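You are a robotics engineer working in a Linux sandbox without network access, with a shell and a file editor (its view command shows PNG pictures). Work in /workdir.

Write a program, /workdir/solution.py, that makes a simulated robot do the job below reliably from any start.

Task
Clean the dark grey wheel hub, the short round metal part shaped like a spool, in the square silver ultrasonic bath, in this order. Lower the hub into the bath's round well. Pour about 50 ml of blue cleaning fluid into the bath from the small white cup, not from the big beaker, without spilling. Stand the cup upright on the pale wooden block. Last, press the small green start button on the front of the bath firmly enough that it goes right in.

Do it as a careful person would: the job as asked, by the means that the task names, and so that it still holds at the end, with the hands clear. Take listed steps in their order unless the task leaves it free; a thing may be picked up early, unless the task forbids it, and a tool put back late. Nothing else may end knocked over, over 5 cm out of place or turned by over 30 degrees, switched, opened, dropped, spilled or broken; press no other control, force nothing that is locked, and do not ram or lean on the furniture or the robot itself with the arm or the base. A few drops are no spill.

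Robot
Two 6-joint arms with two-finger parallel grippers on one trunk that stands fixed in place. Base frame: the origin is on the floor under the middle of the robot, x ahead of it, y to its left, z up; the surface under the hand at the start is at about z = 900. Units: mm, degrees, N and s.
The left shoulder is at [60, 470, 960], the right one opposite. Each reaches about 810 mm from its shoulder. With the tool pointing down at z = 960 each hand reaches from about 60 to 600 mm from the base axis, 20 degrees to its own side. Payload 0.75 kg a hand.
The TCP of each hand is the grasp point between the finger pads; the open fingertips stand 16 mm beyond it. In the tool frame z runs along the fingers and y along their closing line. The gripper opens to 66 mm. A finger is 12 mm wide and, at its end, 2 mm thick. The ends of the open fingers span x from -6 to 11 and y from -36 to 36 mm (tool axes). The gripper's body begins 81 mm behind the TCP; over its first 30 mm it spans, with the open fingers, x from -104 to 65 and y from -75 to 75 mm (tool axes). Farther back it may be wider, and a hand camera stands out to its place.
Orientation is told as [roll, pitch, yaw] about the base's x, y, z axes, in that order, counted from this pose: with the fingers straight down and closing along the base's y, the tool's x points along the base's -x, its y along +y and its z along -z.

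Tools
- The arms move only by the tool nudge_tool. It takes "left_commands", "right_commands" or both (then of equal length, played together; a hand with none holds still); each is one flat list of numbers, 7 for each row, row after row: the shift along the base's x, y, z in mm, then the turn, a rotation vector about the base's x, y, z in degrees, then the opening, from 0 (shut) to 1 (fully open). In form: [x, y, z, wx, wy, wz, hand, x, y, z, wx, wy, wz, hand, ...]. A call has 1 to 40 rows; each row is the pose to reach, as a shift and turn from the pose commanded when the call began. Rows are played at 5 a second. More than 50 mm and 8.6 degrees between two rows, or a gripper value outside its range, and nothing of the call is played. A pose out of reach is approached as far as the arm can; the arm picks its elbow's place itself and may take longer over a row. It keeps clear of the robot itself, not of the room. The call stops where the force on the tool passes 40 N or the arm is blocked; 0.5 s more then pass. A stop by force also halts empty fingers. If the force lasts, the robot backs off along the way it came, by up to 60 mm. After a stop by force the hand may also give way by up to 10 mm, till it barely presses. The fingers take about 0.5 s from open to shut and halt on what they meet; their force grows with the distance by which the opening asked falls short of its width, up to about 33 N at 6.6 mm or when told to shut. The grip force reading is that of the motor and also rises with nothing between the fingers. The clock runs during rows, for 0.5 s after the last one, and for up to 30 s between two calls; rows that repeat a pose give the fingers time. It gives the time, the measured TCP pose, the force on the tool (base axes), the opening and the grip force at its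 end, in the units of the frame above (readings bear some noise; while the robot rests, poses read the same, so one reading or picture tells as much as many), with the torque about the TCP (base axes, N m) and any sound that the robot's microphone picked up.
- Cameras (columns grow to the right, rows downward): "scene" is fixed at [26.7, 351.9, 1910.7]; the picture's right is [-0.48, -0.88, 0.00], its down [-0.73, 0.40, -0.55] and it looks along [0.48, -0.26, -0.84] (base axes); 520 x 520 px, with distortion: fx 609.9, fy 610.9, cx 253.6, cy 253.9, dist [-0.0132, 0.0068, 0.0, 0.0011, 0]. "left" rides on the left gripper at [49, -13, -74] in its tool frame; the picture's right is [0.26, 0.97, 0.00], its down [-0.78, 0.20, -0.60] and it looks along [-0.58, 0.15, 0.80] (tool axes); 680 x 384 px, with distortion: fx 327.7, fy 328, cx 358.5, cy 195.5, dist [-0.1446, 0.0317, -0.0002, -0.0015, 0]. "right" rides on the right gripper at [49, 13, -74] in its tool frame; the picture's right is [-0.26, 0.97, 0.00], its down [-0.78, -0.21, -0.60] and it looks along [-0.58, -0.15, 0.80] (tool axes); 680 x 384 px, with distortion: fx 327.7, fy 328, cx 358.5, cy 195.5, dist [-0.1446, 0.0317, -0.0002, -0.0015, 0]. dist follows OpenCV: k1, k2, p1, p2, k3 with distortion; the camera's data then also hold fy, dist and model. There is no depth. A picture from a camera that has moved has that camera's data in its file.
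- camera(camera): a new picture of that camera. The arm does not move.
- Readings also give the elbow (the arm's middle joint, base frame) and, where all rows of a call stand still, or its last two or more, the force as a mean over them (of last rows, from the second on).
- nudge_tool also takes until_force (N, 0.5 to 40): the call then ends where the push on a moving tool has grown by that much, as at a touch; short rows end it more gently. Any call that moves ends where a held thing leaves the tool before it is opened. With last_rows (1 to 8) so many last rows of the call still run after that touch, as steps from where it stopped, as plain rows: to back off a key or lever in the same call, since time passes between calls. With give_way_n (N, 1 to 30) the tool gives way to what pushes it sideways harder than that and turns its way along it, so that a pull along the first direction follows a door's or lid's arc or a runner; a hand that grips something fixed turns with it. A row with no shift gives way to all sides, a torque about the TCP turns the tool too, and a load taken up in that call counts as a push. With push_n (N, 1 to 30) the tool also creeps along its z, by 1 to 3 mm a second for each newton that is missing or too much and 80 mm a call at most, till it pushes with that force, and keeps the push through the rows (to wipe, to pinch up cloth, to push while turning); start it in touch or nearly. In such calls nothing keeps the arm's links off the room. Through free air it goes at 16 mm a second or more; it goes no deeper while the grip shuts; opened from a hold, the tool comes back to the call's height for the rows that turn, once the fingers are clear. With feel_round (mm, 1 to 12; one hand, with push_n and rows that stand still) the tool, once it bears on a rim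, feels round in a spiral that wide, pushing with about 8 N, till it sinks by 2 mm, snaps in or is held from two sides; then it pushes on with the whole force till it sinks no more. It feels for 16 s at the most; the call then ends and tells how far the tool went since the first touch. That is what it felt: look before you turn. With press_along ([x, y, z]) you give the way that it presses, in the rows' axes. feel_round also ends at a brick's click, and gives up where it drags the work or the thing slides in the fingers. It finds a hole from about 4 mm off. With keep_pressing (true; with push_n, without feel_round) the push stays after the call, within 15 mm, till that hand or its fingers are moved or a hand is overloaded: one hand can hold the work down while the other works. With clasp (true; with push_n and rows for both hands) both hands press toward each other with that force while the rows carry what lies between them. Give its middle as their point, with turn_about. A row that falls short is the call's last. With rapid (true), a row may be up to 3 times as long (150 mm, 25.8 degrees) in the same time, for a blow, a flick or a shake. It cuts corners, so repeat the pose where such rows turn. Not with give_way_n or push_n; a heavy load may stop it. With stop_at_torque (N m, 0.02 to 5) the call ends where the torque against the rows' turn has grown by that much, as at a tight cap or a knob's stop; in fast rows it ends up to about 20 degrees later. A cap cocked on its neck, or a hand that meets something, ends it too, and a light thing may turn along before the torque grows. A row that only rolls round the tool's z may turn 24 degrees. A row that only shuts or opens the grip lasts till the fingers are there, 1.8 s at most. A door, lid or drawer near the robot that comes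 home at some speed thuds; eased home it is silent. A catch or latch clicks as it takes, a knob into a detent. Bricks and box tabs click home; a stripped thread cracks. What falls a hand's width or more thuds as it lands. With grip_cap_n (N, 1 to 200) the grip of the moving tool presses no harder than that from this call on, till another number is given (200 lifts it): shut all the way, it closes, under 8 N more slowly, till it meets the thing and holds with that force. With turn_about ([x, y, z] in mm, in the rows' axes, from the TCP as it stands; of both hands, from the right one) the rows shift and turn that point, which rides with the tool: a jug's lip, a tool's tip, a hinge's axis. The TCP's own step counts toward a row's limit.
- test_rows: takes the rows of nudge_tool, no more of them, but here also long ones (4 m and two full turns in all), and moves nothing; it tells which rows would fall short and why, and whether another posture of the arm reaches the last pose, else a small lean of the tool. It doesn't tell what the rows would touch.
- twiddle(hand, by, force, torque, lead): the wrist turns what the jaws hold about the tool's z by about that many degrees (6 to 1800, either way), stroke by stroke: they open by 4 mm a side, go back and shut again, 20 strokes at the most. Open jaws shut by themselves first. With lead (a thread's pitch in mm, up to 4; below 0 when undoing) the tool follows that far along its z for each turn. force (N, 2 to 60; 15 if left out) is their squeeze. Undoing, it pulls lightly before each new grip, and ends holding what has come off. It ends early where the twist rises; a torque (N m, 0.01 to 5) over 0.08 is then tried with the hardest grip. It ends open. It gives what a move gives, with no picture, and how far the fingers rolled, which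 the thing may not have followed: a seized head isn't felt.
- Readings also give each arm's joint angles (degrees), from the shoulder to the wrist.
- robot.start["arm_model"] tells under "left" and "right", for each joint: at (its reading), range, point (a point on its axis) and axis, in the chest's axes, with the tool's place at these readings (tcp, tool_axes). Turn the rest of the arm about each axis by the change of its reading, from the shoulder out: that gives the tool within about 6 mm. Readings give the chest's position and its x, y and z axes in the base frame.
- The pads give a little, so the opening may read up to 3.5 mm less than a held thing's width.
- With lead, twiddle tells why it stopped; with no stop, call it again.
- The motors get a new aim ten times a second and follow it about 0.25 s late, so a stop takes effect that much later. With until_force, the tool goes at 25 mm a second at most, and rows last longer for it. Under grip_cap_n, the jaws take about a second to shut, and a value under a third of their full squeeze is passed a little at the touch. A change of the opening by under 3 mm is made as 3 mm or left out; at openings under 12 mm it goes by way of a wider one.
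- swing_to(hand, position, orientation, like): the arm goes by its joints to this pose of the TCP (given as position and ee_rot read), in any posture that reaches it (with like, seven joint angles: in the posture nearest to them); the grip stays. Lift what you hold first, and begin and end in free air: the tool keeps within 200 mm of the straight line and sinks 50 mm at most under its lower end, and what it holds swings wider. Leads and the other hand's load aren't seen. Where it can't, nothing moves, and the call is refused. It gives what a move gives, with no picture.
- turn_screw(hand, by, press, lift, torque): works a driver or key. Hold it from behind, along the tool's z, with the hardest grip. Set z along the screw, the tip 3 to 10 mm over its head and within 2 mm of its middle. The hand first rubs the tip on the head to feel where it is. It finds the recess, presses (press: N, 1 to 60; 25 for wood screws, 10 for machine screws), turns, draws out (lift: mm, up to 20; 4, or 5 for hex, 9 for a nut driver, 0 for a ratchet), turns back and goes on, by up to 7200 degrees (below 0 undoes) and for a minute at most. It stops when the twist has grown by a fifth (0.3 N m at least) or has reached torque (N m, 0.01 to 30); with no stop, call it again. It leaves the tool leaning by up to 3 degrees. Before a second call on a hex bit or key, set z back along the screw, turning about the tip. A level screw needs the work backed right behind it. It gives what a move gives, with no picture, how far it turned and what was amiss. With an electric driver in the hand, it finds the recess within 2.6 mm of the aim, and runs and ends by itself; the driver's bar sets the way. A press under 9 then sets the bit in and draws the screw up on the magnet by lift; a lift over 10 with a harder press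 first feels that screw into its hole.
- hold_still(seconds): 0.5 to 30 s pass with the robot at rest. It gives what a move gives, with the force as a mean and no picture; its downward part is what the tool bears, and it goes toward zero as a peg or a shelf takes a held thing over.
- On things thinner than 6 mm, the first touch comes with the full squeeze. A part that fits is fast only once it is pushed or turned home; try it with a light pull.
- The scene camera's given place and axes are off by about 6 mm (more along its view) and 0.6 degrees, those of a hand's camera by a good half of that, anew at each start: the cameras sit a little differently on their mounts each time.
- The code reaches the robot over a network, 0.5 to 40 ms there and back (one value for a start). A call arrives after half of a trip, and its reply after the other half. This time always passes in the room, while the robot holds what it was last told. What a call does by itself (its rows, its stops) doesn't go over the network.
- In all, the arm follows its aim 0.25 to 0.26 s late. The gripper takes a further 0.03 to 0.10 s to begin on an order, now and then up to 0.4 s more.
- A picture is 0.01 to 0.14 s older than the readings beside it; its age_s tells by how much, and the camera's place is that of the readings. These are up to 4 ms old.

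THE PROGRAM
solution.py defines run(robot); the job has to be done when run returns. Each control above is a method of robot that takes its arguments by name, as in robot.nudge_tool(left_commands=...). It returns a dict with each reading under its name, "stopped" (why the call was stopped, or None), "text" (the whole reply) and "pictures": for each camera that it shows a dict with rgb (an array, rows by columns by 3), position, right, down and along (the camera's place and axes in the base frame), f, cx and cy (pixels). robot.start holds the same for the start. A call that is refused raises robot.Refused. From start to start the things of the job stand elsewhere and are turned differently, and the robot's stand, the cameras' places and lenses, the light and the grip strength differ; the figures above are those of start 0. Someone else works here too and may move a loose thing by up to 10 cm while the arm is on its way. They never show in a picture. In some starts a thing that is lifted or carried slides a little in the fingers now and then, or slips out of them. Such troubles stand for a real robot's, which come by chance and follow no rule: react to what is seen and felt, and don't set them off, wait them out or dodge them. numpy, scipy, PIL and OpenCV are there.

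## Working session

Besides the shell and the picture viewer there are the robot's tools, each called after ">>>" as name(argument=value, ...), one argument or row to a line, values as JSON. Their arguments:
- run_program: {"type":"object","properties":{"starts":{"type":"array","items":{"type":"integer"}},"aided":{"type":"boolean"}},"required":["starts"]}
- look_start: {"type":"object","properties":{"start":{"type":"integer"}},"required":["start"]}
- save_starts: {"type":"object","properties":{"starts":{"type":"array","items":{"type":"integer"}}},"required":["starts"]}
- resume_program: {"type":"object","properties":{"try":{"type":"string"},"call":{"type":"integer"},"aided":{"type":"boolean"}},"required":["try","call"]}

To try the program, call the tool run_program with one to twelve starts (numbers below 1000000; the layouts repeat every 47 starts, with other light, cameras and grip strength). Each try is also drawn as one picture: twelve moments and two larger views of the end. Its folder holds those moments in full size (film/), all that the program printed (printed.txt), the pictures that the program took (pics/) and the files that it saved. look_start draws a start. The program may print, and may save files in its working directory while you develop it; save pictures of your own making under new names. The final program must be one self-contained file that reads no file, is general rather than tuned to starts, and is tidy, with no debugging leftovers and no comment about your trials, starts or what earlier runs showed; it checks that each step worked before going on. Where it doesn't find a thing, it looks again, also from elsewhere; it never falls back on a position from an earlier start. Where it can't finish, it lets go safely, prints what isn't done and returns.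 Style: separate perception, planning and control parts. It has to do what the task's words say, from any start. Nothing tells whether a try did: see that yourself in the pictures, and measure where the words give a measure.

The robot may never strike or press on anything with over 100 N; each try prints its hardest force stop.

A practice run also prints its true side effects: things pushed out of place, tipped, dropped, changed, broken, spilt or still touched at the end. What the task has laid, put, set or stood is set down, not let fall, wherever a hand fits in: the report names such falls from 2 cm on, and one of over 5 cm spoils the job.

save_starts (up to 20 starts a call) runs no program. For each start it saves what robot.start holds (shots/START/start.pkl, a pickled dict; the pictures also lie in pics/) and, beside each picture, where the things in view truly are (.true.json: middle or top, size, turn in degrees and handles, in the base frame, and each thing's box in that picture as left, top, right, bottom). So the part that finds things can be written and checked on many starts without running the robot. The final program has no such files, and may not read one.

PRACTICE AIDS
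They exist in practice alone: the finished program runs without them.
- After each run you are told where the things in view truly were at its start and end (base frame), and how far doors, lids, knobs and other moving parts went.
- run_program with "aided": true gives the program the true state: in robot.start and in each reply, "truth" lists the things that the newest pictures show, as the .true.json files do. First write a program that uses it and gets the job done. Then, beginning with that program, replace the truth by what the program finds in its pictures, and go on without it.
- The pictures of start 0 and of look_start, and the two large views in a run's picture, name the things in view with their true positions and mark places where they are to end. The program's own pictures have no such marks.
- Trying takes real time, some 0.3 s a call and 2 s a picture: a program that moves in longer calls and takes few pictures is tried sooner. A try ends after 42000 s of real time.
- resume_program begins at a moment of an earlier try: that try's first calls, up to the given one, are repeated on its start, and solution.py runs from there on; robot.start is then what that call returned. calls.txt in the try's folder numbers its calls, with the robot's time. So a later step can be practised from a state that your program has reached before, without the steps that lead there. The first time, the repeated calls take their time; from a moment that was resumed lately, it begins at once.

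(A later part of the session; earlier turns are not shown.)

```bash
cd /workdir && cat src/c_plan.py
```

```text
# ----------------------------------------------------------------------------
# Planning: the arm's kinematics
# ----------------------------------------------------------------------------

JOINTS = [0, 1, 3, 4, 5, 6]  # the six of the seven told joints that move
LEAST_BEND = 7.0


def aim(heading, tilt, rolled=False):
    """Tool axes that point outward by tilt from straight down; rolled puts the camera on top."""
    return about_z(heading) @ about_y(-tilt) @ TOOL_DOWN @ about_z(180.0 * rolled)


class Kinematics:
    """A waist, two links in a vertical plane and a three-axis wrist that stays bent one way."""

    def __init__(self, start, side):
        model = start["arm_model"][side]
        shoulder, elbow, wrist = (np.array(model["point"][k], float) for k in (1, 3, 5))
        self.shoulder = np.array(start["chest position"], float) + shoulder
        self.upper, self.fore = length(elbow - shoulder), length(wrist - elbow)
        self.hand = length(np.array(model["tcp"]) - wrist)
        sense = float(np.sign(model["axis"][0][2]))
        self.senses = np.array([sense, 1, 1, sense, 1, sense])
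        outward = (elbow - shoulder) @ about_z(sense * model["at"][0])[:, 0]
        self.crank = math.degrees(math.atan2(outward, elbow[2] - shoulder[2])) - model["at"][1]
        self.limits = np.array(model["range"], float)[JOINTS]
        self.limits[2, 0], self.limits[4, 0] = self.crank, 0.0

    def read(self, angles):
        return np.array(angles, float)[JOINTS] * self.senses

    def elbow(self, q):
        return self.shoulder + (about_z(q[0]) @ about_y(q[1] + self.crank))[:, 2] * self.upper

    def forward(self, q):
        forearm = about_z(q[0]) @ about_y(q[1] + q[2])
        axes = forearm @ about_z(q[3]) @ about_y(q[4]) @ about_z(q[5])
        return Pose(self.elbow(q) + forearm[:, 2] * self.fore + axes[:, 2] * self.hand, axes)

    def inverse(self, pose):
        """The joint angles for a tool pose; a pose too far off gives the stretched arm."""
        wrist = pose.at - pose.axes[:, 2] * self.hand - self.shoulder
        cosine = (wrist @ wrist - self.upper ** 2 - self.fore ** 2) / (2 * self.upper * self.fore)
        bend = max(math.acos(np.clip(cosine, -1, 1)), math.radians(LEAST_BEND))
        rise = (math.atan2(length(wrist[:2]), wrist[2])
                - math.atan2(self.fore * math.sin(bend), self.upper + self.fore * math.cos(bend)))
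        waist = bearing_of(wrist)
        rest = (about_z(waist) @ about_y(math.degrees(rise + bend))).T @ pose.axes
        return np.array([waist, math.degrees(rise) - self.crank, math.degrees(bend) + self.crank,
                         bearing_of(rest[:, 2]), math.degrees(math.acos(np.clip(rest[2, 2], -1, 1))),
                         bearing_of([-rest[2, 0], rest[2, 1]])])

    def spare(self, pose):
        """By how many degrees the joints stay off their ends, the stretched arm and the straight wrist."""
        q = self.inverse(pose)
        return float(min((q - self.limits[:, 0] - [6, 4, 11, 7, 14, 7]).min(), (self.limits[:, 1] - 7 - q).min()))

    def heading(self, point):
        return bearing_of(point - self.shoulder)

    def distance(self, point):
        return length((point - self.shoulder)[:2])

    def outward(self, point):
        return about_z(self.heading(point))[:, 0]

    def swung(self, pose, angle):
        return standing(*self.shoulder, angle) @ pose.shifted(-self.shoulder)

    def way(self, q, end):
        """Joint angles along an even way round the shoulder, from q to a tool pose."""
        start, last = self.forward(q), self.inverse(end)
        shares = np.linspace(0, 1, 3 + int(np.abs(last - q).max() / 2))[1:]
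        if abs(last[5] - q[5]) > 100:
            return [q + share * (last - q) for share in shares]
        swing = self.heading(end.at) - self.heading(start.at)
        end = self.swung(end, -swing)
        six = np.r_[end.at - start.at, turn_vector(end.axes @ start.axes.T)]
        return [self.inverse(self.swung(start.nudged(share * six, np.zeros(3)), share * swing)) for share in shares]

    def leaned(self, pose, pivot, most):
        """The pose, pitched up about a point by the least angle that brings it in reach; None if none does."""
        axis = np.cross(self.outward(pivot), UP)
        for angle in np.arange(0.0, most + 0.1, 1.0):
            tipped = pose.nudged(np.r_[0, 0, 0, axis * angle], pose.local(pivot))
            if self.spare(tipped) > 0:
                return tipped
        return None


class Calibration:
    """How far the joints truly stand from their readings, learnt from what is seen to be level."""
    DOUBT = np.array([0.2, 0.7, 1.0, 2.0, 2.5, 2.5])

    def __init__(self, kinematics):
        self.kinematics, self.offsets, self.covariance = kinematics, np.zeros(6), np.diag(self.DOUBT ** 2)
        self.last = np.zeros(6)

    def learn(self, q, seen, height, noise):
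        """A Kalman step for a level thing at a known height; seen is its pose in the tool's frame."""
        def faults(offsets):
            pose = self.kinematics.forward(q + offsets) @ seen
            return np.r_[np.degrees(pose.axes[:2, 2]), pose.at[2] - height]

        self.covariance += np.diag(self.DOUBT ** 2) * 0.2 * min(np.abs(q - self.last).sum() / 150, 1.0)
        slopes = np.stack([(faults(self.offsets + 0.1 * step) - faults(self.offsets)) / 0.1 for step in np.eye(6)], 1)
        gain = self.covariance @ slopes.T @ np.linalg.inv(slopes @ self.covariance @ slopes.T + np.diag(noise) ** 2)
        self.offsets = self.offsets - gain @ faults(self.offsets)
        self.covariance -= gain @ slopes @ self.covariance
        self.last = q


# ----------------------------------------------------------------------------
# Planning: clearance
# ----------------------------------------------------------------------------

def lattice(xs, ys, zs):
    return np.array([(x, y, z) for x in xs for y in ys for z in zs], float)


HAND_BODY = np.vstack([
    lattice((-32, 26), np.linspace(-75, 75, 7), (-78, -120)),  # the fingers' rail
    lattice((-26, 26), (-35, 0, 35), (-150, -185, -220)),  # the wrist
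    lattice((50,), (-22, 0, 22), (-62, -82)), lattice((66,), (-22, 0, 22), (-71,)),  # the camera
    [(x, y, z) for x, z in ((-107, -113), (-98, -87), (-80, -78), (-72, -130)) for y in (-22, 22)]])  # the bracket
HUB_BODY = np.vstack([ring(HUB_RADIUS, z, 0, 16)[:, :3] for z in (0.0, 42.0)])
CUP_BODY = np.vstack([ring(CUP_FOOT_RADIUS, 0.0, 0, 16)[:, :3], ring(CUP_RIM_RADIUS, CUP_HEIGHT, 0, 16)[:, :3]])


def hand_points(tool, opening):
    blade = np.vstack([FINGER_BLADE, (FINGER_BLADE[[0, 1]] + FINGER_BLADE[[6, 5]]) / 2, FINGER_ROOT])
    return tool.place(np.vstack([HAND_BODY, finger_points(blade, 1, opening), finger_points(blade, -1, opening)]))


def arm_points(kinematics, tool, opening):
    wrist, elbow = tool.at - tool.axes[:, 2] * kinematics.hand, kinematics.elbow(kinematics.inverse(tool))
    forearm = wrist + np.linspace(0, 0.7, 5)[:, None] * (elbow - wrist) - 35 * UP
    sideways = 30 * np.cross(kinematics.outward(wrist), UP)
    return np.vstack([hand_points(tool, opening), forearm + sideways, forearm - sideways])


def gaps(shape, pose, points):
    """How far each point is from a standing thing; below zero inside it."""
    local = pose.upright().local(points)
    radius, above = np.linalg.norm(local[:, :2], axis=1), local[:, 2] - shape.height
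    if shape in (BLOCK, BATH):
        beyond = np.abs(local[:, :2]) - (BLOCK_HALF if shape is BLOCK else (-PANEL_X, BATH_HALF))
        beside = np.linalg.norm(np.maximum(beyond, 0), axis=1) + np.minimum(beyond.max(1), 0)
        if shape is BATH:
            beside = np.maximum(beside, WELL_RADIUS - 3 - radius)
    else:
        beside = radius - (BEAKER_RIM_RADIUS if shape is BEAKER else CUP_RIM_RADIUS)
    return np.hypot(np.maximum(beside, 0), np.maximum(above, 0)) + np.minimum(np.maximum(beside, above), 0)


def clearance(points, things, skip=()):
    return min([gaps(shape, pose, points).min() for shape, pose in things.items() if shape not in skip] + [100.0])


def merit(kinematics, poses, opening, things, skip=()):
    """How good a row of tool poses is: by its clearance, then by its joints' room; None if out of reach."""
    spare = min(kinematics.spare(pose) for pose in poses)
    if spare <= 0:
        return None
    room = clearance(np.vstack([arm_points(kinematics, pose, opening) for pose in poses]), things, skip)
    return min(room, 15.0) + 0.2 * min(room, 40.0) + 0.3 * min(spare, 12.0)


def best_of(options):
    """The plan with the highest merit among (merit, plan) pairs; None if there is none."""
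    options = [option for option in options if option[0] is not None]
    return max(options, key=lambda option: option[0])[1] if options else None


# ----------------------------------------------------------------------------
# Planning: hand poses for the steps
# ----------------------------------------------------------------------------

HUB_OPENING, CUP_GRIP_TILT, PRESS_TILT = 40.0, 45.0, 56.0
CROSSING_REACH, HUB_OFF_MIDDLE = 560.0, 37.0
ROLLED_SWINGS = (20, 12, 28, 36, 45, 55)  # heading against the arm's plane; without it the last joint is at its end


def hub_grip(heading, tilt):
    """The tool in the hub's frame: the fingertips' low corners beside the bearing, on the shoulder."""
    axes = aim(heading, tilt)
    return Pose(UP * HUB_SHOULDER_Z - axes @ [FINGER_TIP_X[1], 0, FINGER_TIP_Z], axes)


def cup_grip(heading):
    """The tool in the cup's frame: the fingers round its narrow foot, the camera over its mouth."""
    axes = aim(heading, CUP_GRIP_TILT, rolled=True)
    return Pose(about_z(heading) @ [2.0, 0, 13.0] - axes @ [FINGER_TIP_X[0], 0, FINGER_TIP_Z], axes)


def on(thing, grip):
    """A grip that is given along the base's axes, set on a thing as it was seen."""
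    return Pose(thing.at, turn_between(UP, thing.axes[:, 2])) @ grip


def backed(pose, back, up=0.0):
    return pose.shifted(-back * pose.axes[:, 2] + up * UP)


def route(kinematics, start, end, height):
    """Tool poses from one place to another that pass at this height, and short of the bench's back."""
    way = [pose.shifted(UP * max(height - pose.at[2], 0.0)) for pose in (start, end)]
    if abs(kinematics.heading(end.at) - kinematics.heading(start.at)) > 12:
        way[1:1] = [pose.shifted(kinematics.outward(pose.at) * min(CROSSING_REACH - kinematics.distance(pose.at), 0.0))
                    for pose in way]
    return way + [end]


def plan_view(kinematics, mount, things, point, distance, tilts, side=0):
    """A clear pose from which the hand's camera sees a point over the fingertips; rolled if a side is given."""
    options = []
    for rank, tilt in enumerate(tilts):
        for farther in (0, 40, -40, 80, -80):
            for swing in (20, 30, 45) if side else (0,):
                axes = aim(kinematics.heading(point) + side * swing, tilt, rolled=side != 0)
                pose = Pose(point - axes @ mount.place(np.array([0, -0.15, 1]) * (distance + farther)), axes)
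                if clearance(hand_points(pose, FULL_OPENING), things) > 30 and pose.at[2] > BENCH_Z + 60:
                    value = merit(kinematics, [pose], FULL_OPENING, things)
                    options.append((value and value - rank - 0.05 * abs(farther) - 0.02 * swing, pose))
    return best_of(options)


def plan_hub_grip(kinematics, things, tilt):
    hub, options = things[HUB].upright(), []
    for swing in range(-45, 46, 15):
        heading = kinematics.heading(hub.at) + swing
        grip = on(hub, hub_grip(heading, tilt))
        value = merit(kinematics, [grip, backed(grip, 50, 10)], FULL_OPENING, things, [HUB])
        options.append((value and value - 0.05 * abs(swing), heading))
    return best_of(options)


def plan_cup_grip(kinematics, things, sides=(1, -1)):
    """The heading of the grip and to which side of the arm's plane it swings."""
    cup, options = things[CUP].upright(), []
    for side in sides:
        for rank, swing in enumerate(ROLLED_SWINGS):
            heading = kinematics.heading(cup.at) + side * swing
            grip = on(cup, cup_grip(heading))
            value = merit(kinematics, [grip, backed(grip, 60), backed(grip, 0, 75)], FULL_OPENING, things, [CUP])
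            options.append((value and value - 0.3 * rank - (side != sides[0]), (heading, side)))
    return best_of(options)


def turned_to(tool, heading):
    """A tool pose in a round thing's frame, turned about that thing's axis to this heading."""
    return standing(0, 0, 0, heading - bearing_of(tool.axes[:, 2])) @ tool


def plan_well(kinematics, bath, grip, side):
    """The merit and the tool poses of the best way down into the well, to its side away from the pour."""
    bath, options = bath.upright(), []
    for aside in (85, 70, 55, 40, 25):
        for swing in (0, -12, 12):
            spot = bath.at - HUB_OFF_MIDDLE * about_z(kinematics.heading(bath.at) + side * aside)[:, 0]
            tool = turned_to(grip, kinematics.heading(spot) + swing)
            feet = [spot + (WELL_FLOOR_Z + height) * UP for height in (0, 20, 45, 70, 95)]
            way = [kinematics.leaned(tool.shifted(foot), foot + 25 * UP, 28 if k else 10) for k, foot in enumerate(feet)]
            if all(way):
                lean = (way[0] @ grip.inverse()).lean
                way[0] = way[0].shifted(UP * HUB_RADIUS * math.sin(math.radians(lean)))
                room = min(gaps(BATH, bath, hand_points(pose, HUB_OPENING)).min() for pose in way)
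                value = min(room, 18.0) - 0.7 * lean - 0.03 * abs(swing) + 0.15 * aside
                options.append((value, (value, way[::-1])))
    return best_of(options) or (None, None)


def plan_hub_tilt(kinematics, bath, side):
    """How far the hand has to tilt on the hub so that it reaches into the well."""
    return best_of([(plan_well(kinematics, bath, hub_grip(0, tilt), side)[0], tilt) for tilt in (25, 30, 35, 40)])


@dataclass(frozen=True, eq=False)
class Pour:
    """Tips the held cup, sideways and forward, by rolling the last joint alone."""
    level: Pose  # the tool before it rolls
    grip: Pose
    side: int

    def rolled(self, roll):
        return Pose(self.level.at, self.level.axes @ about_z(-self.side * roll))

    def tool(self, tilt):
        rolls = np.arange(10.0, 150.0, 10.0)
        return self.rolled(np.interp(tilt, [(self.rolled(roll) @ self.grip.inverse()).lean for roll in rolls], rolls))

    def shifted(self, shift):
        return replace(self, level=self.level.shifted(shift))


def stream(cup):
    """Where the fluid may fall from a tilted cup: off its foot, off its lip and thrown past the lip."""
    way = unit(cup.axes[:, 2] * [1, 1, 0])
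    down = unit(cup.axes[:, 2] * cup.axes[2, 2] - UP)
    lip = cup.place(UP * CUP_HEIGHT) + CUP_RIM_RADIUS * down
    return np.array([cup.at + CUP_FOOT_RADIUS * down, lip, lip + 25 * way])[:, :2]


def plan_pour(kinematics, things, grip, side, tilts):
    """The lowest pour over these tilts whose stream stays well inside the rim and misses the hub."""
    bath, hub, options = things[BATH].upright(), things[HUB].upright(), []
    for swing, pitch in lattice((0, -10, -20), (40, 45, 50, 55, 60), (0,))[:, :2]:
        heading = kinematics.heading(bath.at) + side * swing
        middle = Pour(Pose(bath.at + (BATH_HEIGHT + 24) * UP, aim(heading, pitch, rolled=True)), grip, side)
        tools = [middle.tool(tilt) for tilt in tilts]
        cups = [tool @ grip.inverse() for tool in tools]
        hand = np.vstack([hand_points(tool, 2 * CUP_FOOT_RADIUS) for tool in tools])
        body, falls = np.vstack([cup.place(CUP_BODY) for cup in cups]), np.array([stream(cup) for cup in cups[1:]])
        for shift in lattice(range(-48, 49, 8), range(-56, 57, 8), (0,)) @ about_z(heading).T:
            inside = WELL_RADIUS - np.linalg.norm(falls + (shift - bath.at)[:2], axis=2).max()
            if inside < 15:
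                continue
            off_hub = np.linalg.norm(falls[:, 1:] + (shift - hub.at)[:2], axis=2).min() - HUB_RADIUS
            for rise in range(0, 60, 4):
                moved = shift + rise * UP
                if min(gaps(BATH, bath, hand + moved).min() - 4, gaps(BATH, bath, body + moved).min(),
                       (body + moved)[:, 2].min() - hub.at[2] - HUB_TOP_Z) > 11:
                    break
            spare = min(kinematics.spare(tool.shifted(moved)) for tool in tools)
            if spare > 0:
                value = min(inside, 35) + 0.7 * min(off_hub, 25) - 0.3 * rise - 0.2 * pitch + 0.2 * min(spare, 15)
                options.append((value, middle.shifted(moved)))
    return best_of(options)


def plan_stand(kinematics, things, grip, side, spots):
    """The tool pose that stands the held cup on the best of these (cost, spot) pairs; None if none is in reach."""
    options = []
    for cost, spot in spots:
        for rank, swing in enumerate(ROLLED_SWINGS):
            tool = turned_to(grip, kinematics.heading(spot) + side * swing)
            down = kinematics.leaned(tool.shifted(spot), spot, 7)
            over = kinematics.leaned(tool.shifted(spot + 45 * UP), spot + 45 * UP, 18)
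            if down and over:
                lean = (down @ grip.inverse()).lean
                down = down.shifted(UP * CUP_FOOT_RADIUS * math.sin(math.radians(lean)))
                value = merit(kinematics, [over, backed(down, 60)], FULL_OPENING, things, [CUP])
                options.append((value and value - cost - 1.5 * lean - 0.3 * rank, (over, down)))
    return best_of(options)


def block_spots(block):
    """Places on the block that bear the cup's whole foot, the middle at the least cost."""
    return [(0.15 * abs(x) + 0.5 * abs(y), block.upright().place([x, y, BLOCK_HEIGHT]))
            for x in (0, -16, 16, -32, 32) for y in (0, -8, 8)]


def press_pose(bath, heading, rolled_by=0.0):
    """The tool with the shut fingertips' foremost corner on the middle of the button."""
    axes = aim(heading, PRESS_TILT) @ about_z(rolled_by)
    return Pose(bath.place(BUTTON) - axes @ [FINGER_TIP_X[0], 0, FINGER_TIP_Z], axes)


def plan_press(kinematics, things):
    bath, options = things[BATH].upright(), []
    inward = bath.axes[:, 0]
    for swing in range(-30, 31, 5):
        heading = bearing_of(inward) + swing
        pose = press_pose(bath, heading)
        way = [pose, pose.shifted(-25 * inward), backed(pose.shifted(-25 * inward), 70, 20)]
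        value = merit(kinematics, way, FULL_OPENING, things, [BATH])
        options.append((value and value - 0.15 * abs(swing), heading))
    return best_of(options)
```

```bash
cd /workdir && cat src/d_control.py src/e_job.py; cat dev/build.py
```

```text
# ----------------------------------------------------------------------------
# Control: the arm
# ----------------------------------------------------------------------------

ROW_SHIFT, ROW_TURN, ROWS_A_CALL = 24.0, 4.5, 40
JOINT_FRICTION = np.array([0.12, 0.7, 0.5, 0.25, 0.22, 0.22])  # degrees by which a joint trails its command


class Unfinished(Exception):
    """The job cannot be carried on."""


class Arm:
    """Brings one arm's joints to wanted readings, making up for their friction and sag."""

    def __init__(self, robot, side):
        self.robot, self.side = robot, side
        self.kinematics = Kinematics(robot.start, side)
        self.calibration = Calibration(self.kinematics)
        self.take(robot.start)
        self.command, self.opening = self.q, self.width
        self.sag, self.friction = np.zeros(6), JOINT_FRICTION.copy()

    def take(self, reply):
        self.reply, self.width = reply, reply[self.side + "_width"]
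        self.q = self.kinematics.read(reply[self.side + "_joint angles"])

    @property
    def tool(self):
        return self.kinematics.forward(self.q + self.calibration.offsets)

    def swing(self, pose):
        """Goes to a pose in free air in a way that makes the commanded pose known exactly."""
        angles = Rotation.from_matrix(pose.axes @ TOOL_DOWN).as_euler("xyz", degrees=True)
        self.take(self.robot.swing_to(hand=self.side, position=pose.at.tolist(), orientation=angles.tolist()))
        self.command = self.kinematics.inverse(pose)
        dev_move(self, [self.command])  # DEV

    def play(self, commands, **options):
        """Plays joint commands as rows; tells whether all of them ran."""
        limits = self.kinematics.limits
        commands = np.clip(commands, limits[:, 0] + 6, limits[:, 1] - 6)
        for part in np.array_split(commands, -(-len(commands) // ROWS_A_CALL)):
            start = self.kinematics.forward(self.command)
            rows = [np.r_[pose.at - start.at, turn_vector(pose.axes @ start.axes.T), self.opening / FULL_OPENING]
                    for pose in map(self.kinematics.forward, part)]
            self.take(self.robot.nudge_tool(**{self.side + "_commands": np.ravel(rows).tolist()}, **options))
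            self.command = part[-1]
            dev_move(self, part)  # DEV
            if self.reply["stopped"] or any("out of reach" in key for key in self.reply):
                self.command = self.q
                return False
        return True

    def eased(self, path, pace):
        """Joint angles along a path, one for each row, starting and ending slowly."""
        poses = [self.kinematics.forward(q) for q in path]
        rows = np.cumsum([0.0] + [max(length(b.at - a.at) / ROW_SHIFT, length(turn_vector(b.axes @ a.axes.T)) / ROW_TURN,
                                      1e-6) for a, b in zip(poses, poses[1:])])
        rows = np.maximum(rows, np.cumsum(np.r_[0.0, np.abs(np.diff(path, axis=0)).max(1) / 8]))
        shares = np.linspace(0, 1, 2 + int(1.4 * rows[-1] / pace))
        shares -= 0.4 * np.sin(2 * np.pi * shares) / (2 * np.pi)
        return np.stack([np.interp(shares * rows[-1], rows, angles) for angles in np.transpose(path)], 1)

    def follow(self, path, pace=1.0, free=True):
        """Leads the joints along a path; what they lag in free air is learnt for the next move."""
        angles, lead, commands = self.eased([self.q, *path], pace), self.command - self.q, []
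        senses = np.zeros(6)
        for before, q in zip(angles, angles[1:]):
            moving = np.abs(q - before) > 0.05 / len(angles)
            senses = np.where(moving, np.sign(q - before), senses)
            lead = np.where(moving, self.sag + senses * self.friction, lead)
            commands.append(q + lead)
        done = self.play(commands + commands[-1:])
        if done and free:
            self.sag = np.where(senses != 0, self.command - self.q - senses * self.friction, self.sag)
        return done

    def move(self, *poses, within=None, pace=1.0, free=True):
        """Moves the tool through poses and, if asked, homes in till it is within some mm of the last."""
        offsets = self.calibration.offsets
        path = [self.q + offsets]
        for pose in poses:
            path += self.kinematics.way(path[-1], pose)
        done, goal = self.follow(path[1:] - offsets, pace, free), self.kinematics.forward(path[-1])
        dev_err(self, goal, 0)  # DEV
        for _ in range(6 if within else 0):
            tool = self.tool
            if not done or max(length(goal.at - tool.at), 1.5 * length(turn_vector(goal.axes @ tool.axes.T))) < within:
                break
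            done = self.follow([path[-1] - offsets])
            dev_err(self, goal, _ + 1)  # DEV
        return done

    def travel(self, pose, height, within=5.0, pace=1.0):
        """Moves the tool to a pose by way of a safe height."""
        if not self.move(*route(self.kinematics, self.tool, pose, height), within=within, pace=pace):
            self.move(*route(self.kinematics, self.tool, pose, height + 30), within=within, pace=0.5)

    def lower(self, pose, beyond=18.0):
        """Lowers the tool toward a pose and past it till something bears it; tells whether something does."""
        for depth in np.arange(-9.0, beyond, 3.0):
            goal = pose.shifted(-depth * UP)
            self.move(goal, free=depth < -8)
            if self.tool.at[2] - goal.at[2] > 5.0:
                return True
        return False

    def roll(self, pose, rate, hold=0.0):
        """Turns the last joint alone to where this pose has it, at so many degrees a second."""
        angle = self.kinematics.inverse(pose)[5] - self.calibration.offsets[5] - self.q[5]
        shares = np.linspace(0, 1, 2 + int(5 * abs(angle) / rate))[1:]
        shares = np.r_[shares - 0.5 * np.sin(2 * np.pi * shares) / (2 * np.pi), np.ones(round(5 * hold))]
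        resting = self.q + self.sag
        return self.play([resting + np.eye(6)[5] * (share * angle + np.sign(angle) * self.friction[5]) for share in shares])

    def grip(self, opening, rows=4, **options):
        """Brings the fingers to an opening, over several rows so that they go gently."""
        self.opening = opening
        self.play([self.command] * rows, **options)

    def wait(self, seconds):
        self.take(self.robot.hold_still(seconds=seconds))
# ----------------------------------------------------------------------------
# Control: looking
# ----------------------------------------------------------------------------

LOOSE_AREA, BATH_AREA = ((190.0, -330.0), (660.0, 620.0)), ((450.0, -150.0), (830.0, 550.0))
SEEN, WELL_SEEN = 0.42, 0.6


class Eyes:
    """Takes the pictures and keeps where each thing was last seen."""

    def __init__(self, robot, arm):
        self.robot, self.arm, self.things = robot, arm, {}
        view = View(robot.start["pictures"][arm.side])
        self.mount = true_mount(view, arm.tool, arm.width) or arm.tool.inverse() @ view.pose
        print("mount", self.mount.at.round(1), (arm.tool.inverse() @ view.pose).at.round(1))  # DEV

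    def view(self, camera):
        reply = self.robot.camera(camera=camera)
        view = View(reply["pictures"][camera])
        if camera == self.arm.side:
            view.pose = self.arm.tool @ self.mount
            hide_fingers(view, self.arm.tool, self.arm.width)
        dev_pic(self.arm, camera, reply, view, "")  # DEV
        return view

    def survey(self, shapes):
        """Finds things roughly with the scene camera."""
        view = self.view("scene")
        for shape in shapes:
            sighting = search(view, shape, *(BATH_AREA if shape is BATH else LOOSE_AREA), [BENCH_Z], SCENE_SPREAD)
            dev_fit(shape, sighting)  # DEV
            if sighting.support > SEEN:
                self.things[shape] = sighting.pose

    def look(self, shape, view=None, around=130.0, height=BENCH_Z):
        """Finds a standing thing near where it was last seen, with the hand's camera; tells whether it is there."""
        view, believed = view or self.view(self.arm.side), self.things[shape]
        sighting = refine(view, shape, believed, HAND_SPREAD, 8 * view.scale(believed.place(shape.pivot)))
        if sighting.support < WELL_SEEN and around:
            dev_fit(shape, sighting, "first")  # DEV
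            found = search(view, shape, believed.at[:2] - around, believed.at[:2] + around,
                           [height, height - 18, height + 18], HAND_SPREAD)
            sighting = max(sighting, found, key=lambda option: option.evidence)
        if shape is CUP and sighting.support > SEEN:
            sighting, fluid = standing_cup(view, sighting, HAND_SPREAD)
            print("  fluid", fluid and (round(fluid.volume, 1), round(fluid.tilt, 1), round(fluid.misfit, 3)))  # DEV
        dev_fit(shape, sighting)  # DEV
        if sighting.support < SEEN or sighting.in_view < 0.25:
            return False
        seen = self.arm.tool.inverse() @ sighting.pose
        self.arm.calibration.learn(self.arm.q, seen, height, (0.7, 0.7, 1.0 + length(seen.at) / 60))
        self.things[shape] = self.arm.tool @ seen
        print("   offsets", self.arm.calibration.offsets.round(1), "now", self.things[shape].at.round(1), round(self.things[shape].lean, 1))  # DEV
        return True

    def held(self, shape, grip, view):
        """The tool in the frame of the thing that it holds; None if that is not seen in the hand."""
        guess = self.arm.tool @ grip.inverse()
        sighting = refine(view, shape, guess, (4, 4, 4, 5, 5, 0.1), 4 * view.scale(guess.place(shape.pivot)))
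        dev_fit(shape, sighting, "held")  # DEV
        return sighting.pose.inverse() @ self.arm.tool if sighting.support > SEEN else None


# ----------------------------------------------------------------------------
# Control: the steps of the job
# ----------------------------------------------------------------------------

TRAVEL_Z, HUB_TRAVEL_Z = 1105.0, 1135.0


class Job:
    def __init__(self, robot):
        self.arm, self.other = Arm(robot, "left"), Arm(robot, "right")
        self.kinematics, self.eyes = self.arm.kinematics, Eyes(robot, self.arm)
        self.things = self.eyes.things

    def survey(self):
        for arm, angle in ((self.arm, 45.0), (self.other, -45.0)):
            arm.swing(arm.kinematics.swung(arm.tool, angle))
        self.eyes.survey([BATH, HUB, CUP, BLOCK, BEAKER])

    def visit(self, shape, distance, tilts, side=0):
        point = self.things[shape].place(shape.pivot * 0.7)
        pose = plan_view(self.kinematics, self.eyes.mount, self.things, point, distance, tilts, side)
        self.arm.travel(pose, TRAVEL_Z, within=None)
        return self.eyes.look(shape, height=BENCH_Z + WELL_FLOOR_Z * (self.things[shape].at[2] > 950))

    def pick_hub(self):
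        arm, things = self.arm, self.things
        self.side = plan_cup_grip(self.kinematics, things)[1]
        tilt = plan_hub_tilt(self.kinematics, things[BATH], self.side)
        self.visit(HUB, 220, (5, 15, -5))
        grip = hub_grip(plan_hub_grip(self.kinematics, things, tilt), tilt)
        arm.move(backed(on(things[HUB], grip), 45, 15), within=3.0)
        self.eyes.look(HUB)
        arm.opening = HUB_OPENING
        for _ in range(3):
            arm.move(backed(on(things[HUB], grip), 0, 15), within=1.0)
            self.eyes.look(HUB)
            print("  off", (arm.tool.at - backed(on(things[HUB], grip), 0, 15).at).round(1))  # DEV
            if length((arm.tool.at - backed(on(things[HUB], grip), 0, 15).at)[:2]) < 1.5:
                break
        arm.move(backed(on(things[HUB], grip), 0, 6), within=1.0)
        arm.move(on(things[HUB], grip), free=False)
        self.eyes.look(HUB, around=0)
        print("  off", (arm.tool.at - on(things[HUB], grip).at).round(1))  # DEV
        arm.grip(0.0)
        print("width", arm.width)  # DEV
        grip = self.eyes.held(HUB, things[HUB].inverse() @ arm.tool, self.eyes.view("left"))
        arm.move(backed(arm.tool, 0, 35), pace=0.4)
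        grip = self.eyes.held(HUB, grip, self.eyes.view("left"))
        print("width", arm.width, grip.at, (arm.tool @ grip.inverse()).lean)  # DEV
        return grip

    def place_hub(self, grip):
        arm, things = self.arm, self.things
        way = plan_well(self.kinematics, things[BATH], grip, self.side)[1]
        arm.travel(way[0].shifted(-110 * self.kinematics.outward(way[0].at) + 10 * UP), HUB_TRAVEL_Z)
        view = self.eyes.view("left")
        grip = self.eyes.held(HUB, grip, view)
        view.hide((arm.tool @ grip.inverse()).place(HUB_BODY))
        self.eyes.look(BATH, view)
        way = plan_well(self.kinematics, things[BATH], grip, self.side)[1]
        arm.move(way[0], within=4.0)
        arm.move(*way[1:-1], within=2.0, pace=0.5)
        print("borne", arm.lower(way[-1]))
        things[HUB] = arm.tool @ grip.inverse()
        arm.grip(HUB_OPENING + 4)
        arm.move(*way[-2::-1], pace=0.5)
        arm.opening = FULL_OPENING

    def pick_cup(self):
        arm, things = self.arm, self.things
        side = self.side
        self.visit(HUB, 240, (45, 55, 65, 75), side)
        self.eyes.look(BATH)
        self.visit(BLOCK, 220, (45, 55, 65, 75), side)
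        self.visit(CUP, 200, (45, 55, 65, 75), side)
        grip = cup_grip(plan_cup_grip(self.kinematics, things, (side,))[0])
        arm.move(backed(on(things[CUP], grip), 20, 70), within=3.0)
        self.eyes.look(CUP)
        for back in (65, 30, 0):
            arm.move(backed(on(things[CUP], grip), back), within=1.2, pace=0.5)
            self.eyes.look(CUP, around=0)
            print("  off", (backed(on(things[CUP], grip), back).local(arm.tool.at)).round(1))  # DEV
        arm.grip(0.0, 8, grip_cap_n=15.0)
        print("width", arm.width, arm.reply["left_grasp_force"])  # DEV
        grip = things[CUP].inverse() @ arm.tool
        self.eyes.held(CUP, grip, self.eyes.view("left"))
        arm.move(backed(arm.tool, 0, 35), pace=0.4)
        self.eyes.held(CUP, grip, self.eyes.view("left"))
        print("width", arm.width, grip.at, (arm.tool @ grip.inverse()).lean)  # DEV
        self.grip = self.measure(grip)[0]

    def measure(self, grip):
        view = self.eyes.view("left")
        grip = self.eyes.held(CUP, grip, view) or grip
        sighting, fluid = standing_cup(view, Sighting(self.arm.tool @ grip.inverse(), 0, 0), (4, 4, 4, 5, 5, 0.1))
        dev_fit(CUP, sighting, "fluid")  # DEV
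        print("  fluid", fluid and (round(fluid.volume, 1), round(fluid.tilt, 1), round(fluid.misfit, 3)), self.arm.width)  # DEV
        return sighting.pose.inverse() @ self.arm.tool, fluid.volume

    def fluid(self, grip):
        view = self.eyes.view("left")
        cup = self.arm.tool @ (self.eyes.held(CUP, grip, view) or grip).inverse()
        fluid = measure_fluid(view, cup, cup.axes[2], 3.0)
        print("  fluid", fluid and (round(fluid.volume, 1), round(fluid.tilt, 1), round(fluid.misfit, 3), round(volume_kept(fluid.tilt), 1)), self.arm.width)  # DEV
        return fluid

    def pour(self):
        arm, things, side = self.arm, self.things, self.side
        grip, volume = self.measure(self.grip)
        first, last = tilt_keeping(volume), tilt_keeping(volume - 50)
        pour = plan_pour(self.kinematics, things, grip, side, [first - 16, first - 3, (first + last) / 2, last + 3])
        upright = turned_to(grip, self.kinematics.heading(things[BATH].at) + 20 * side)
        upright = Pose(pour.level.at - 40 * self.kinematics.outward(pour.level.at) + 15 * UP, upright.axes)
        print("tilts", first, last, pour.level.at, stream(pour.tool(55) @ grip.inverse()), things[BATH].at, things[HUB].at)  # DEV
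        arm.travel(upright, TRAVEL_Z + 10, within=None, pace=0.6)
        grip, volume = self.measure(grip)
        pour = replace(pour, grip=grip)
        arm.move(pour.tool(first - 16), within=3.0, pace=0.4)
        self.fluid(grip)
        dev_pour(self, pour, grip, volume)
        arm.wait(4.0)
        self.fluid(grip)
        arm.move(upright, pace=0.4)
        self.grip = self.measure(grip)[0]

    def stand_cup(self):
        arm, things, grip, side = self.arm, self.things, self.grip, self.side
        del things[CUP]
        over, down = plan_stand(self.kinematics, things, grip, side, block_spots(things[BLOCK]))
        arm.travel(over, TRAVEL_Z + 10, within=3.0, pace=0.6)
        self.measure(grip)
        self.eyes.view("scene")
        arm.move(down.shifted(18 * UP), within=2.0, pace=0.5)
        print("borne", arm.lower(down))
        things[CUP] = arm.tool @ grip.inverse()
        arm.grip(FULL_OPENING, 6)
        self.eyes.view("left")
        arm.move(backed(arm.tool, 65), pace=0.5)
        arm.move(backed(arm.tool, -20, 60), pace=0.5)
        self.eyes.look(CUP, height=BENCH_Z + BLOCK_HEIGHT)

    def press(self):
        arm, things = self.arm, self.things
        self.visit(BATH, 330, (20, 10, 30))
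        heading = plan_press(self.kinematics, things)
        inward = things[BATH].axes[:, 0]
        arm.travel(backed(press_pose(things[BATH], heading).shifted(-25 * inward), 70, 20), TRAVEL_Z)
        self.eyes.look(BATH, around=0)
        arm.move(press_pose(things[BATH], heading).shifted(-25 * inward), within=2.0)
        self.eyes.view("left")
        arm.grip(0.0, grip_cap_n=200)
        self.eyes.view("left")


def run(robot):
    job = Job(robot)
    job.survey()
    job.visit(BATH, 400, (20, 25, 15, 30))
    job.place_hub(job.pick_hub())
    job.pick_cup()
    dev_checkpoint(job, "pour")  # DEV
    job.pour()
    job.stand_cup()
    dev_checkpoint(job, "press")  # DEV
import sys,glob,base64,pickle
# usage: build.py [final] [extra.py ...] [ckpt.pkl]
args=sys.argv[1:]; final='final' in args
parts=[open(f).read() for f in sorted(glob.glob('/workdir/src/*.py'))]
if final:
    text='\n\n'.join(parts); text=''.join(l for l in text.splitlines(True) if '# DEV' not in l)
else:
    text='\n\n'.join(parts+[open('/workdir/dev/devlib.py').read()]+[open(a).read() for a in args if a.endswith('.py')])
    ck=[a for a in args if a.endswith('.pkl')]
    if ck:
        b=open(ck[0],'rb').read(); print('call',pickle.loads(b)['calls'])
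        text+='\ndef run(robot):\n    resumed(dev_restore(robot,%r))\n'%base64.b64encode(b).decode()
    text+='''
_run = run
def run(robot):
    try: _run(Counted(robot))
    finally: dev_dump()
'''
open('/workdir/solution.py','w').write(text)
compile(text,'solution.py','exec')
```

```bash
cd /workdir && cat dev/devlib.py dev/dbg.py dev/show.py dev/zoom.py dev/scn.py dev/mvs.py dev/force.py dev/t_plan.py dev/t_scene.py dev/x_press.py dev/x_calm.py; ls; ls runs 2>/dev/null | tail -40; nproc
```

```text
import pickle
np.set_printoptions(linewidth=220, suppress=True)
DEVLOG = []
NAMES={'hub':'wheel hub with a proud bearing','cup':'degreaser cup','beaker':'beaker of cleaning fluid','block':'pine offcut','bath':'ultrasonic bath'}
def dev_move(arm, part):
    r = arm.reply
    DEVLOG.append(dict(kind='move', side=arm.side, cmd=np.array(part), q=arm.q, sag=arm.sag.copy(), friction=arm.friction.copy(), offsets=arm.calibration.offsets.copy(), opening=arm.opening,
                       reply={k: v for k, v in r.items() if k not in ('pictures', 'text', 'truth', 'arm_model')}))
    odd = {k: v for k, v in r.items() if 'reach' in k or 'sound' in k or (k == 'stopped' and v)}
    if odd: print('  !!', r['t'], odd)
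def dev_err(arm, goal, n):
    t = arm.tool
    DEVLOG.append(dict(kind='err', n=n, dp=t.at - goal.at, dr=turn_vector(t.axes @ goal.axes.T), at=goal.at))
    if DEV_VERBOSE: print('   mv%d' % n, goal.at.round(0), 'err', (t.at - goal.at).round(1), turn_vector(t.axes @ goal.axes.T).round(1), 'lead', (arm.command - arm.q).round(1), 'F', arm.reply.get(arm.side + '_mean force'), 'w', arm.width)
def dev_pic(arm, camera, reply, view, tag):
    pic = dict(reply['pictures'][camera]); pic['rgb'] = cv2.imencode('.png', np.asarray(pic['rgb'], np.uint8))[1]
    DEVLOG.append(dict(kind='pic', camera=camera, pic=pic, q=arm.q, offsets=arm.calibration.offsets.copy(), width=arm.width, t=arm.reply['t'], tag=tag,
                       pose=(view.pose.at, view.pose.axes), tool=(arm.tool.at, arm.tool.axes), truth=reply.get('truth'), fits=[]))
def dev_fit(shape, sighting, note=''):
    pics = [e for e in DEVLOG if e['kind'] == 'pic']; e = pics[-1]
    e['fits'].append((shape.name, sighting.pose.at, sighting.pose.axes, sighting.support, sighting.in_view, note))
    T = {t['name']: t for t in e['truth'] or []}; t = T.get(NAMES[shape.name]); err = ''
    if t: err = 'true %s err %s' % (t['centre'], (sighting.pose.at - [*t['centre'][:2], t['foot_top_z'][0]]).round(0))
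    print(' p%d %s %s %s at %s lean %.1f sup %.2f view %.2f %s' % (len(pics) - 1, e['camera'], shape.name, note, sighting.pose.at.round(1), sighting.pose.lean, sighting.support, sighting.in_view, err))
def dev_dump():
    pickle.dump(DEVLOG, open('log.pkl', 'wb'))
DEV_VERBOSE = False
class Counted:
    def __init__(s, robot): s._r = robot; s.calls = 0
    def __getattr__(s, name):
        a = getattr(s._r, name)
        if name in ('start', 'Refused'): return a
        def call(*x, **k):
            s.calls += 1
            return a(*x, **k)
        return call
def dev_plain(v):
    if isinstance(v, Pose): return ('__pose', v.at, v.axes)
    return v
def dev_checkpoint(job, name):
    def arm(a): return dict(vars={k: v for k, v in vars(a).items() if k not in ('robot', 'kinematics', 'calibration', 'reply')}, kin=vars(a.kinematics), cal={k: v for k, v in vars(a.calibration).items() if k != 'kinematics'}, reply={k: v for k, v in a.reply.items() if k not in ('pictures', 'truth')})
    def plain(d): return {k: dev_plain(v) for k, v in d.items() if isinstance(v, (Pose, int, float, bool, str, np.ndarray, np.generic, type(None)))}
    state = dict(arm=arm(job.arm), other=arm(job.other), eyes=plain(vars(job.eyes)), job=plain(vars(job)), things={s.name: dev_plain(p) for s, p in job.things.items()}, calls=job.arm.robot.calls)
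    pickle.dump(state, open('ckpt_%s.pkl' % name, 'wb')); print('CHECKPOINT', name, 'call', job.arm.robot.calls, 't', job.arm.reply['t'])
def dev_restore(robot, blob):
    import base64
    st = pickle.loads(base64.b64decode(blob))
    def un(v): return Pose(v[1], v[2]) if isinstance(v, tuple) and v and v[0] == '__pose' else v
    def make(cls, d):
        o = cls.__new__(cls); vars(o).update({k: un(v) for k, v in d.items()}); return o
    def arm(d):
        k = make(Kinematics, d['kin']); return make(Arm, dict(d['vars'], robot=robot, kinematics=k, calibration=make(Calibration, dict(d['cal'], kinematics=k)), reply=d['reply']))
    a = arm(st['arm']); shapes = {s.name: s for s in (HUB, CUP, BEAKER, BLOCK, BATH)}; things = {shapes[n]: un(p) for n, p in st['things'].items()}
    eyes = make(Eyes, dict(st['eyes'], robot=robot, arm=a, things=things)); robot.calls = st['calls']
    return make(Job, dict(st['job'], arm=a, other=arm(st['other']), kinematics=a.kinematics, eyes=eyes, things=things))
import builtins
DEV_OUT = open('out.txt', 'w')
def say(*a):
    builtins.print(*a); builtins.print(*a, file=DEV_OUT, flush=True)
def print(*a):
    builtins.print(*a, file=DEV_OUT, flush=True)
import sys,json,pickle,time,glob
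sys.path.insert(0,'/workdir/dev')
from mont import mont
exec(''.join(open(f).read() for f in sorted(glob.glob('/workdir/src/*.py'))))
np.set_printoptions(linewidth=200,suppress=True)
N={'hub':'wheel hub with a proud bearing','cup':'degreaser cup','beaker':'beaker of cleaning fluid','block':'pine offcut','bath':'ultrasonic bath'}
SH={s.name:s for s in (HUB,CUP,BEAKER,BLOCK,BATH)}
def draw(v,outline_of,pose,size=380,crop=True,gamma=1,im=None):
    o=outline_of(pose.local(v.pose.at)); px,n=trace(v,pose,o); off,st=nearest_edges(v,px,n,o[:,6].astype(int),2); ok=(abs(off)<1)&(st>FAINT_EDGE); sh=v.shows(px)
    if im is None: im=(255*(v.rgb[...,::-1]/255)**gamma).astype('uint8')
    if crop and sh.any():
        c=(px[sh].max(0)+px[sh].min(0))/2; h=(px[sh].max(0)-px[sh].min(0)).max()*.65; s=size/2/h; M=np.array([[s,0,size/2-s*c[0]],[0,s,size/2-s*c[1]]])
        im=cv2.warpAffine(im,M,(size,size),flags=cv2.INTER_CUBIC); px=px@M[:,:2].T+M[:,2]
    im=im.copy()
    for p,k,s in zip(px,ok,sh): cv2.circle(im,(int(p[0]*16),int(p[1]*16)),20,(255,128,0) if not s else (0,255,0) if k else (0,0,255),-1,cv2.LINE_AA,4)
    return im
def layout(i):
    s0=pickle.load(open(f'/workdir/shots/{i}/start.pkl','rb'))
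    T={t['name']:t for c in('scene','left') for t in json.load(open(f'/workdir/shots/{i}/pics/000_{c}.true.json'))['things']}
    return s0,{sh:standing(*T[N[sh.name]]['centre'][:2],900,T[N[sh.name]]['yaw']+(90 if sh is BATH else 0)) for sh in (HUB,CUP,BEAKER,BLOCK,BATH)}
def rundir(run): return run if '/' in str(run) else sorted(glob.glob('/workdir/runs/%03d_start%s'%(int(str(run).split('.')[0]),str(run).split('.')[1] if '.' in str(run) else '*')))[0]
def load(run): return pickle.load(open(rundir(run)+'/log.pkl','rb'))
def pics(run): return [e for e in load(run) if e['kind']=='pic']
def view_of(e):
    p=dict(e['pic']); p['rgb']=cv2.imdecode(p['rgb'],1); v=View(p); v.pose=Pose(*e['pose'])
    if e['camera']!='scene': hide_fingers(v,Pose(*e['tool']),e['width'])
    return v
def sheet(ims,cols,out='/workdir/viz/a.png',scale=1):
    h=max(i.shape[0] for i in ims); w=max(i.shape[1] for i in ims); rows=-(-len(ims)//cols); S=np.zeros((rows*h,cols*w,3),np.uint8)
    for k,i in enumerate(ims): S[k//cols*h:k//cols*h+i.shape[0],k%cols*w:k%cols*w+i.shape[1]]=i
    cv2.imwrite(out,cv2.resize(S,None,fx=scale,fy=scale,interpolation=cv2.INTER_AREA) if scale!=1 else S)
# show.py run cols scale idx...   (idx like 3 or run:3)
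exec(open('/workdir/dev/dbg.py').read())
run=sys.argv[1]; ims=[]
for a in sys.argv[4:]:
    r,i=a.split(':') if ':' in a else (run,a)
    e=pics(r)[int(i)]; v=view_of(e); im=(255*(v.rgb[...,::-1]/255)**.8).astype('uint8')
    for name,at,axes,*_ in {f[0]:f for f in e['fits']}.values(): im=draw(v,SH[name].outline,Pose(at,axes),crop=False,im=im)
    if im.shape[0]>384: im=cv2.resize(im,(384,384),interpolation=cv2.INTER_AREA)
    im=np.ascontiguousarray(im); cv2.putText(im,a,(5,20),0,.7,(0,255,255),2); ims.append(im)
sheet(ims,int(sys.argv[2]),scale=float(sys.argv[3]))
# zoom.py run:idx x0 y0 x1 y1 scale gamma ...
exec(open('/workdir/dev/dbg.py').read())
x0,y0,x1,y1=map(int,sys.argv[1].split(',')); sc=float(sys.argv[2]); g=float(sys.argv[3]); cols=int(sys.argv[4]); ims=[]
for a in sys.argv[5:]:
    r,i=a.split(':'); v=view_of(pics(r)[int(i)]); im=(255*(v.rgb[y0:y1,x0:x1,::-1]/255)**g).astype('uint8')
    im=cv2.resize(im,None,fx=sc,fy=sc,interpolation=cv2.INTER_CUBIC); cv2.putText(im,a,(5,20),0,.7,(0,255,255),2); ims.append(im)
sheet(ims,cols)
# scn.py cols run:idx ... : crops round the bath from scene pictures
exec(open('/workdir/dev/dbg.py').read())
ims=[]
for a in sys.argv[2:]:
    r,i=a.split(':'); P=[p for p in pics(r) if p['camera']=='scene']; v=view_of(P[int(i)]); at=[f[1] for f in P[0]['fits'] if f[0]=='bath'][0]
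    c=v.project(at+[0,0,70]); s=2.6; M=np.array([[s,0,220-s*c[0]],[0,s,200-s*c[1]]])
    im=cv2.warpAffine((255*(v.rgb[...,::-1]/255)**.7).astype('uint8'),M,(440,400),flags=cv2.INTER_CUBIC); cv2.putText(im,'%s t=%.0f'%(a,P[int(i)]['t']),(5,20),0,.7,(0,255,255),2); ims.append(im)
sheet(ims,int(sys.argv[1]))
# mvs.py run t0 t1
exec(open('/workdir/dev/dbg.py').read())
s0=pickle.load(open('/workdir/shots/0/start.pkl','rb')); K=Kinematics(s0,'left')
for e in load(sys.argv[1]):
    if e['kind']=='move' and e['side']=='left' and float(sys.argv[2])<=e['reply']['t']<=float(sys.argv[3]):
        r=e['reply']; T=K.forward(e['q']+e['offsets']); C=K.forward(e['cmd'][-1]+e['offsets'])
        print(r['t'],len(e['cmd']),'at',T.at.round(0),'cmd-at',(C.at-T.at).round(0),'q',e['q'].round(0),'lead',(e['cmd'][-1]-e['q']).round(1),'F',r.get('left_force'),'w',r['left_width'],(r['stopped'] or '')[:22],r.get('heard') or '')
exec(open('/workdir/dev/dbg.py').read())
s0=pickle.load(open('/workdir/shots/0/start.pkl','rb')); K=Kinematics(s0,'left')
print(K.upper,K.fore,K.hand,K.crank,K.limits.T)
def jac(q):
    T=K.forward(q); J=[]
    for e in np.eye(6):
        U=K.forward(q+e*0.01); J.append(np.r_[(U.at-T.at)/1000,np.radians(turn_vector(U.axes@T.axes.T))]/np.radians(0.01))
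    return np.array(J).T

def data(run):
    R=[]
    for e in load(run):
        if e['kind']=='move' and e['side']=='left' and not e['reply']['stopped'] and 'left_force' in e['reply']:
            r=e['reply']; F=np.array(r.get('left_mean force') or r['left_force']); M=np.array(r['left_wrist_torque'])
            tau=jac(e['q']).T@np.r_[F,M]; R.append(np.r_[e['q'],e['cmd'][-1]-e['q'],tau,length(F),r['t']])
    R=np.array(R); return R[np.abs(R[:,6:12]).max(1)<4]
if __name__=='__main__':
  for run in sys.argv[1:]:
    R=data(run); print(run,len(R))
    for lo,hi in ((15,30),(30,40),(40,50),(50,60),(60,80),(80,100),(100,140)):
        m=(R[:,2]>=lo)&(R[:,2]<hi)
        if m.any(): print('  q2',lo,hi,'n',m.sum(),'Fmax %.0f'%R[m,18].max(),'tau1 %.1f %.1f'%(R[m,13].min(),R[m,13].max()),'tau2 %.1f %.1f'%(R[m,14].min(),R[m,14].max()),'tau4 %.2f %.2f'%(R[m,16].min(),R[m,16].max()),'lead1 %.1f %.1f lead2 %.1f %.1f'%(R[m,7].min(),R[m,7].max(),R[m,8].min(),R[m,8].max()))
exec(open('/workdir/dev/dbg.py').read())
for i in map(int,sys.argv[1:]):
    s0,th=layout(i); K=Kinematics(s0,'left'); t0=time.time(); th[BATH]=th[BATH].shifted(2.5*th[BATH].axes[:,0])
    side=plan_cup_grip(K,th)[1]
    tilt=plan_hub_tilt(K,th[BATH],side); g=hub_grip(0,tilt); val,way=plan_well(K,th[BATH],g,side); hub=way[-1]@g.inverse()
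    F=standing(*th[BATH].at,K.heading(th[BATH].at))
    o=f'{i:2d} D{K.distance(th[BATH].at):.0f} side {side:2d} tilt {tilt} hub {F.local(hub.at)[:2].round()} lean {hub.lean:.0f}/{(way[0]@g.inverse()).lean:.0f} hand {min(gaps(BATH,th[BATH],hand_points(p,43)).min() for p in way):.0f}'
    th[HUB]=hub.upright(); t1=time.time()
    for sd in (side,):
        p=plan_pour(K,th,cup_grip(0),sd,[28,42,55,68])
        if p is None: o+=' | None'; continue
        c=p.tool(55)@cup_grip(0).inverse(); f=stream(c); q=K.inverse(p.tool(28))
        o+=f' | T {math.degrees(math.acos(-p.level.axes[2,2])):.0f} sw {bearing_of(p.level.axes[:,2])-K.heading(th[BATH].at):.0f} end {np.linalg.norm(f[2]-th[BATH].at[:2]):.0f} z {p.level.at[2]:.0f} foot {np.linalg.norm(f[0]-th[BATH].at[:2]):.0f} lip {F.local(np.r_[f[1],0])[:2].round()} offhub {np.linalg.norm(f[1]-hub.at[:2]):.0f} q3 {q[2]:.0f} q6 {q[5]:.0f}'
    print(o,'%.1f %.1f'%(t1-t0,time.time()-t1))
import sys,json,pickle,time
exec(open('/workdir/src/a_head.py').read()+open('/workdir/src/b_percep.py').read())
np.set_printoptions(linewidth=200,suppress=True)
N={'hub':'wheel hub with a proud bearing','cup':'degreaser cup','beaker':'beaker of cleaning fluid','block':'pine offcut','bath':'ultrasonic bath'}
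reg={'hub':((180,-120),(560,420)),'cup':((180,-150),(640,420)),'beaker':((250,130),(640,620)),'block':((180,-330),(640,220)),'bath':((470,-60),(820,420))}
for i in map(int,sys.argv[1:]):
    s0=pickle.load(open(f'/workdir/shots/{i}/start.pkl','rb')); v=View(s0['pictures']['scene'])
    T={t['name']:t for c in('scene','left') for t in json.load(open(f'/workdir/shots/{i}/pics/000_{c}.true.json'))['things']}
    o=f'{i:2d}'; t0=time.time()
    for sh in (HUB,CUP,BEAKER,BLOCK,BATH):
        s=search(v,sh,*reg[sh.name],[BENCH_Z],SCENE_SPREAD); t=T[N[sh.name]]; e=s.pose.at[:2]-t['centre'][:2]
        y='' if len(sh.yaws)==1 else ' y%3d'%((bearing_of(s.pose.axes[:,0])-t['yaw']-(90 if sh is BATH else 0)+90)%180-90)
        o+=' | %s %4d %4d%s %.2f%s'%(sh.name[:3],e[0],e[1],y,s.support,'*' if length(e)>30 else ' ')
    print(o,'%.1fs'%(time.time()-t0))
def resumed(job):
    arm, things = job.arm, job.things
    job.press()
    heading = plan_press(job.kinematics, things); inward = things[BATH].axes[:, 0]
    touch = press_pose(things[BATH], heading)
    arm.move(touch.shifted(-8 * inward), within=1.5)
    job.eyes.view('left')
    for depth in (-3, 1, 4, 7, 10, 13, 16, 20, 24, 28):
        done = arm.move(touch.shifted(depth * inward), free=False)
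        r = arm.reply
        say(depth, things[BATH].axes.T.dot(arm.tool.at - touch.at).round(1), things[BATH].axes.T.dot(r['left_force']).round(0), r.get('heard'), r['stopped'], arm.q.round(0))
        job.eyes.view('left')
        say('   ', [t.get('now') for t in DEVLOG[-1]['truth'] if 'start button' in t['name']])
        if not done: break
    arm.move(touch.shifted(-25 * inward), free=False); say(arm.reply.get('heard'))
    arm.grip(FULL_OPENING)
    arm.move(backed(touch.shifted(-25 * inward), 70, 20)); job.eyes.view('left')
    job.visit(BATH, 330, (20, 10, 30)); job.eyes.view('scene')
def run(robot):
    global HUB_OFF_MIDDLE
    job = Job(robot); arm = job.arm
    job.survey()
    job.visit(BATH, 400, (20, 25, 15, 30))
    HUB_OFF_MIDDLE = 0.0
    if job.things[BATH].at[1] > 240:
        job.side = plan_cup_grip(job.kinematics, job.things)[1]; say('no hub')
        visit = job.visit; job.visit = lambda shape, *a: visit(BATH if shape is HUB else shape, *a)
    else:
        job.place_hub(job.pick_hub()); say('hub in the middle')
    job.pick_cup()
    job.pour()
    job.stand_cup()
    for k in range(3):
        job.eyes.view('scene'); arm.wait(0.5)
dev
pics
runs
shots
solution.py
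src
start0
tab.py
viz
003_start0
004_start0
005_start0
006_start0
007_start0
008_start0
009_start0
010_start0
010_start1
010_start2
010_start3
011_start1
011_start2
012_start2
013_start2
014_start0
014_start2
015_start1
015_start2
2
```

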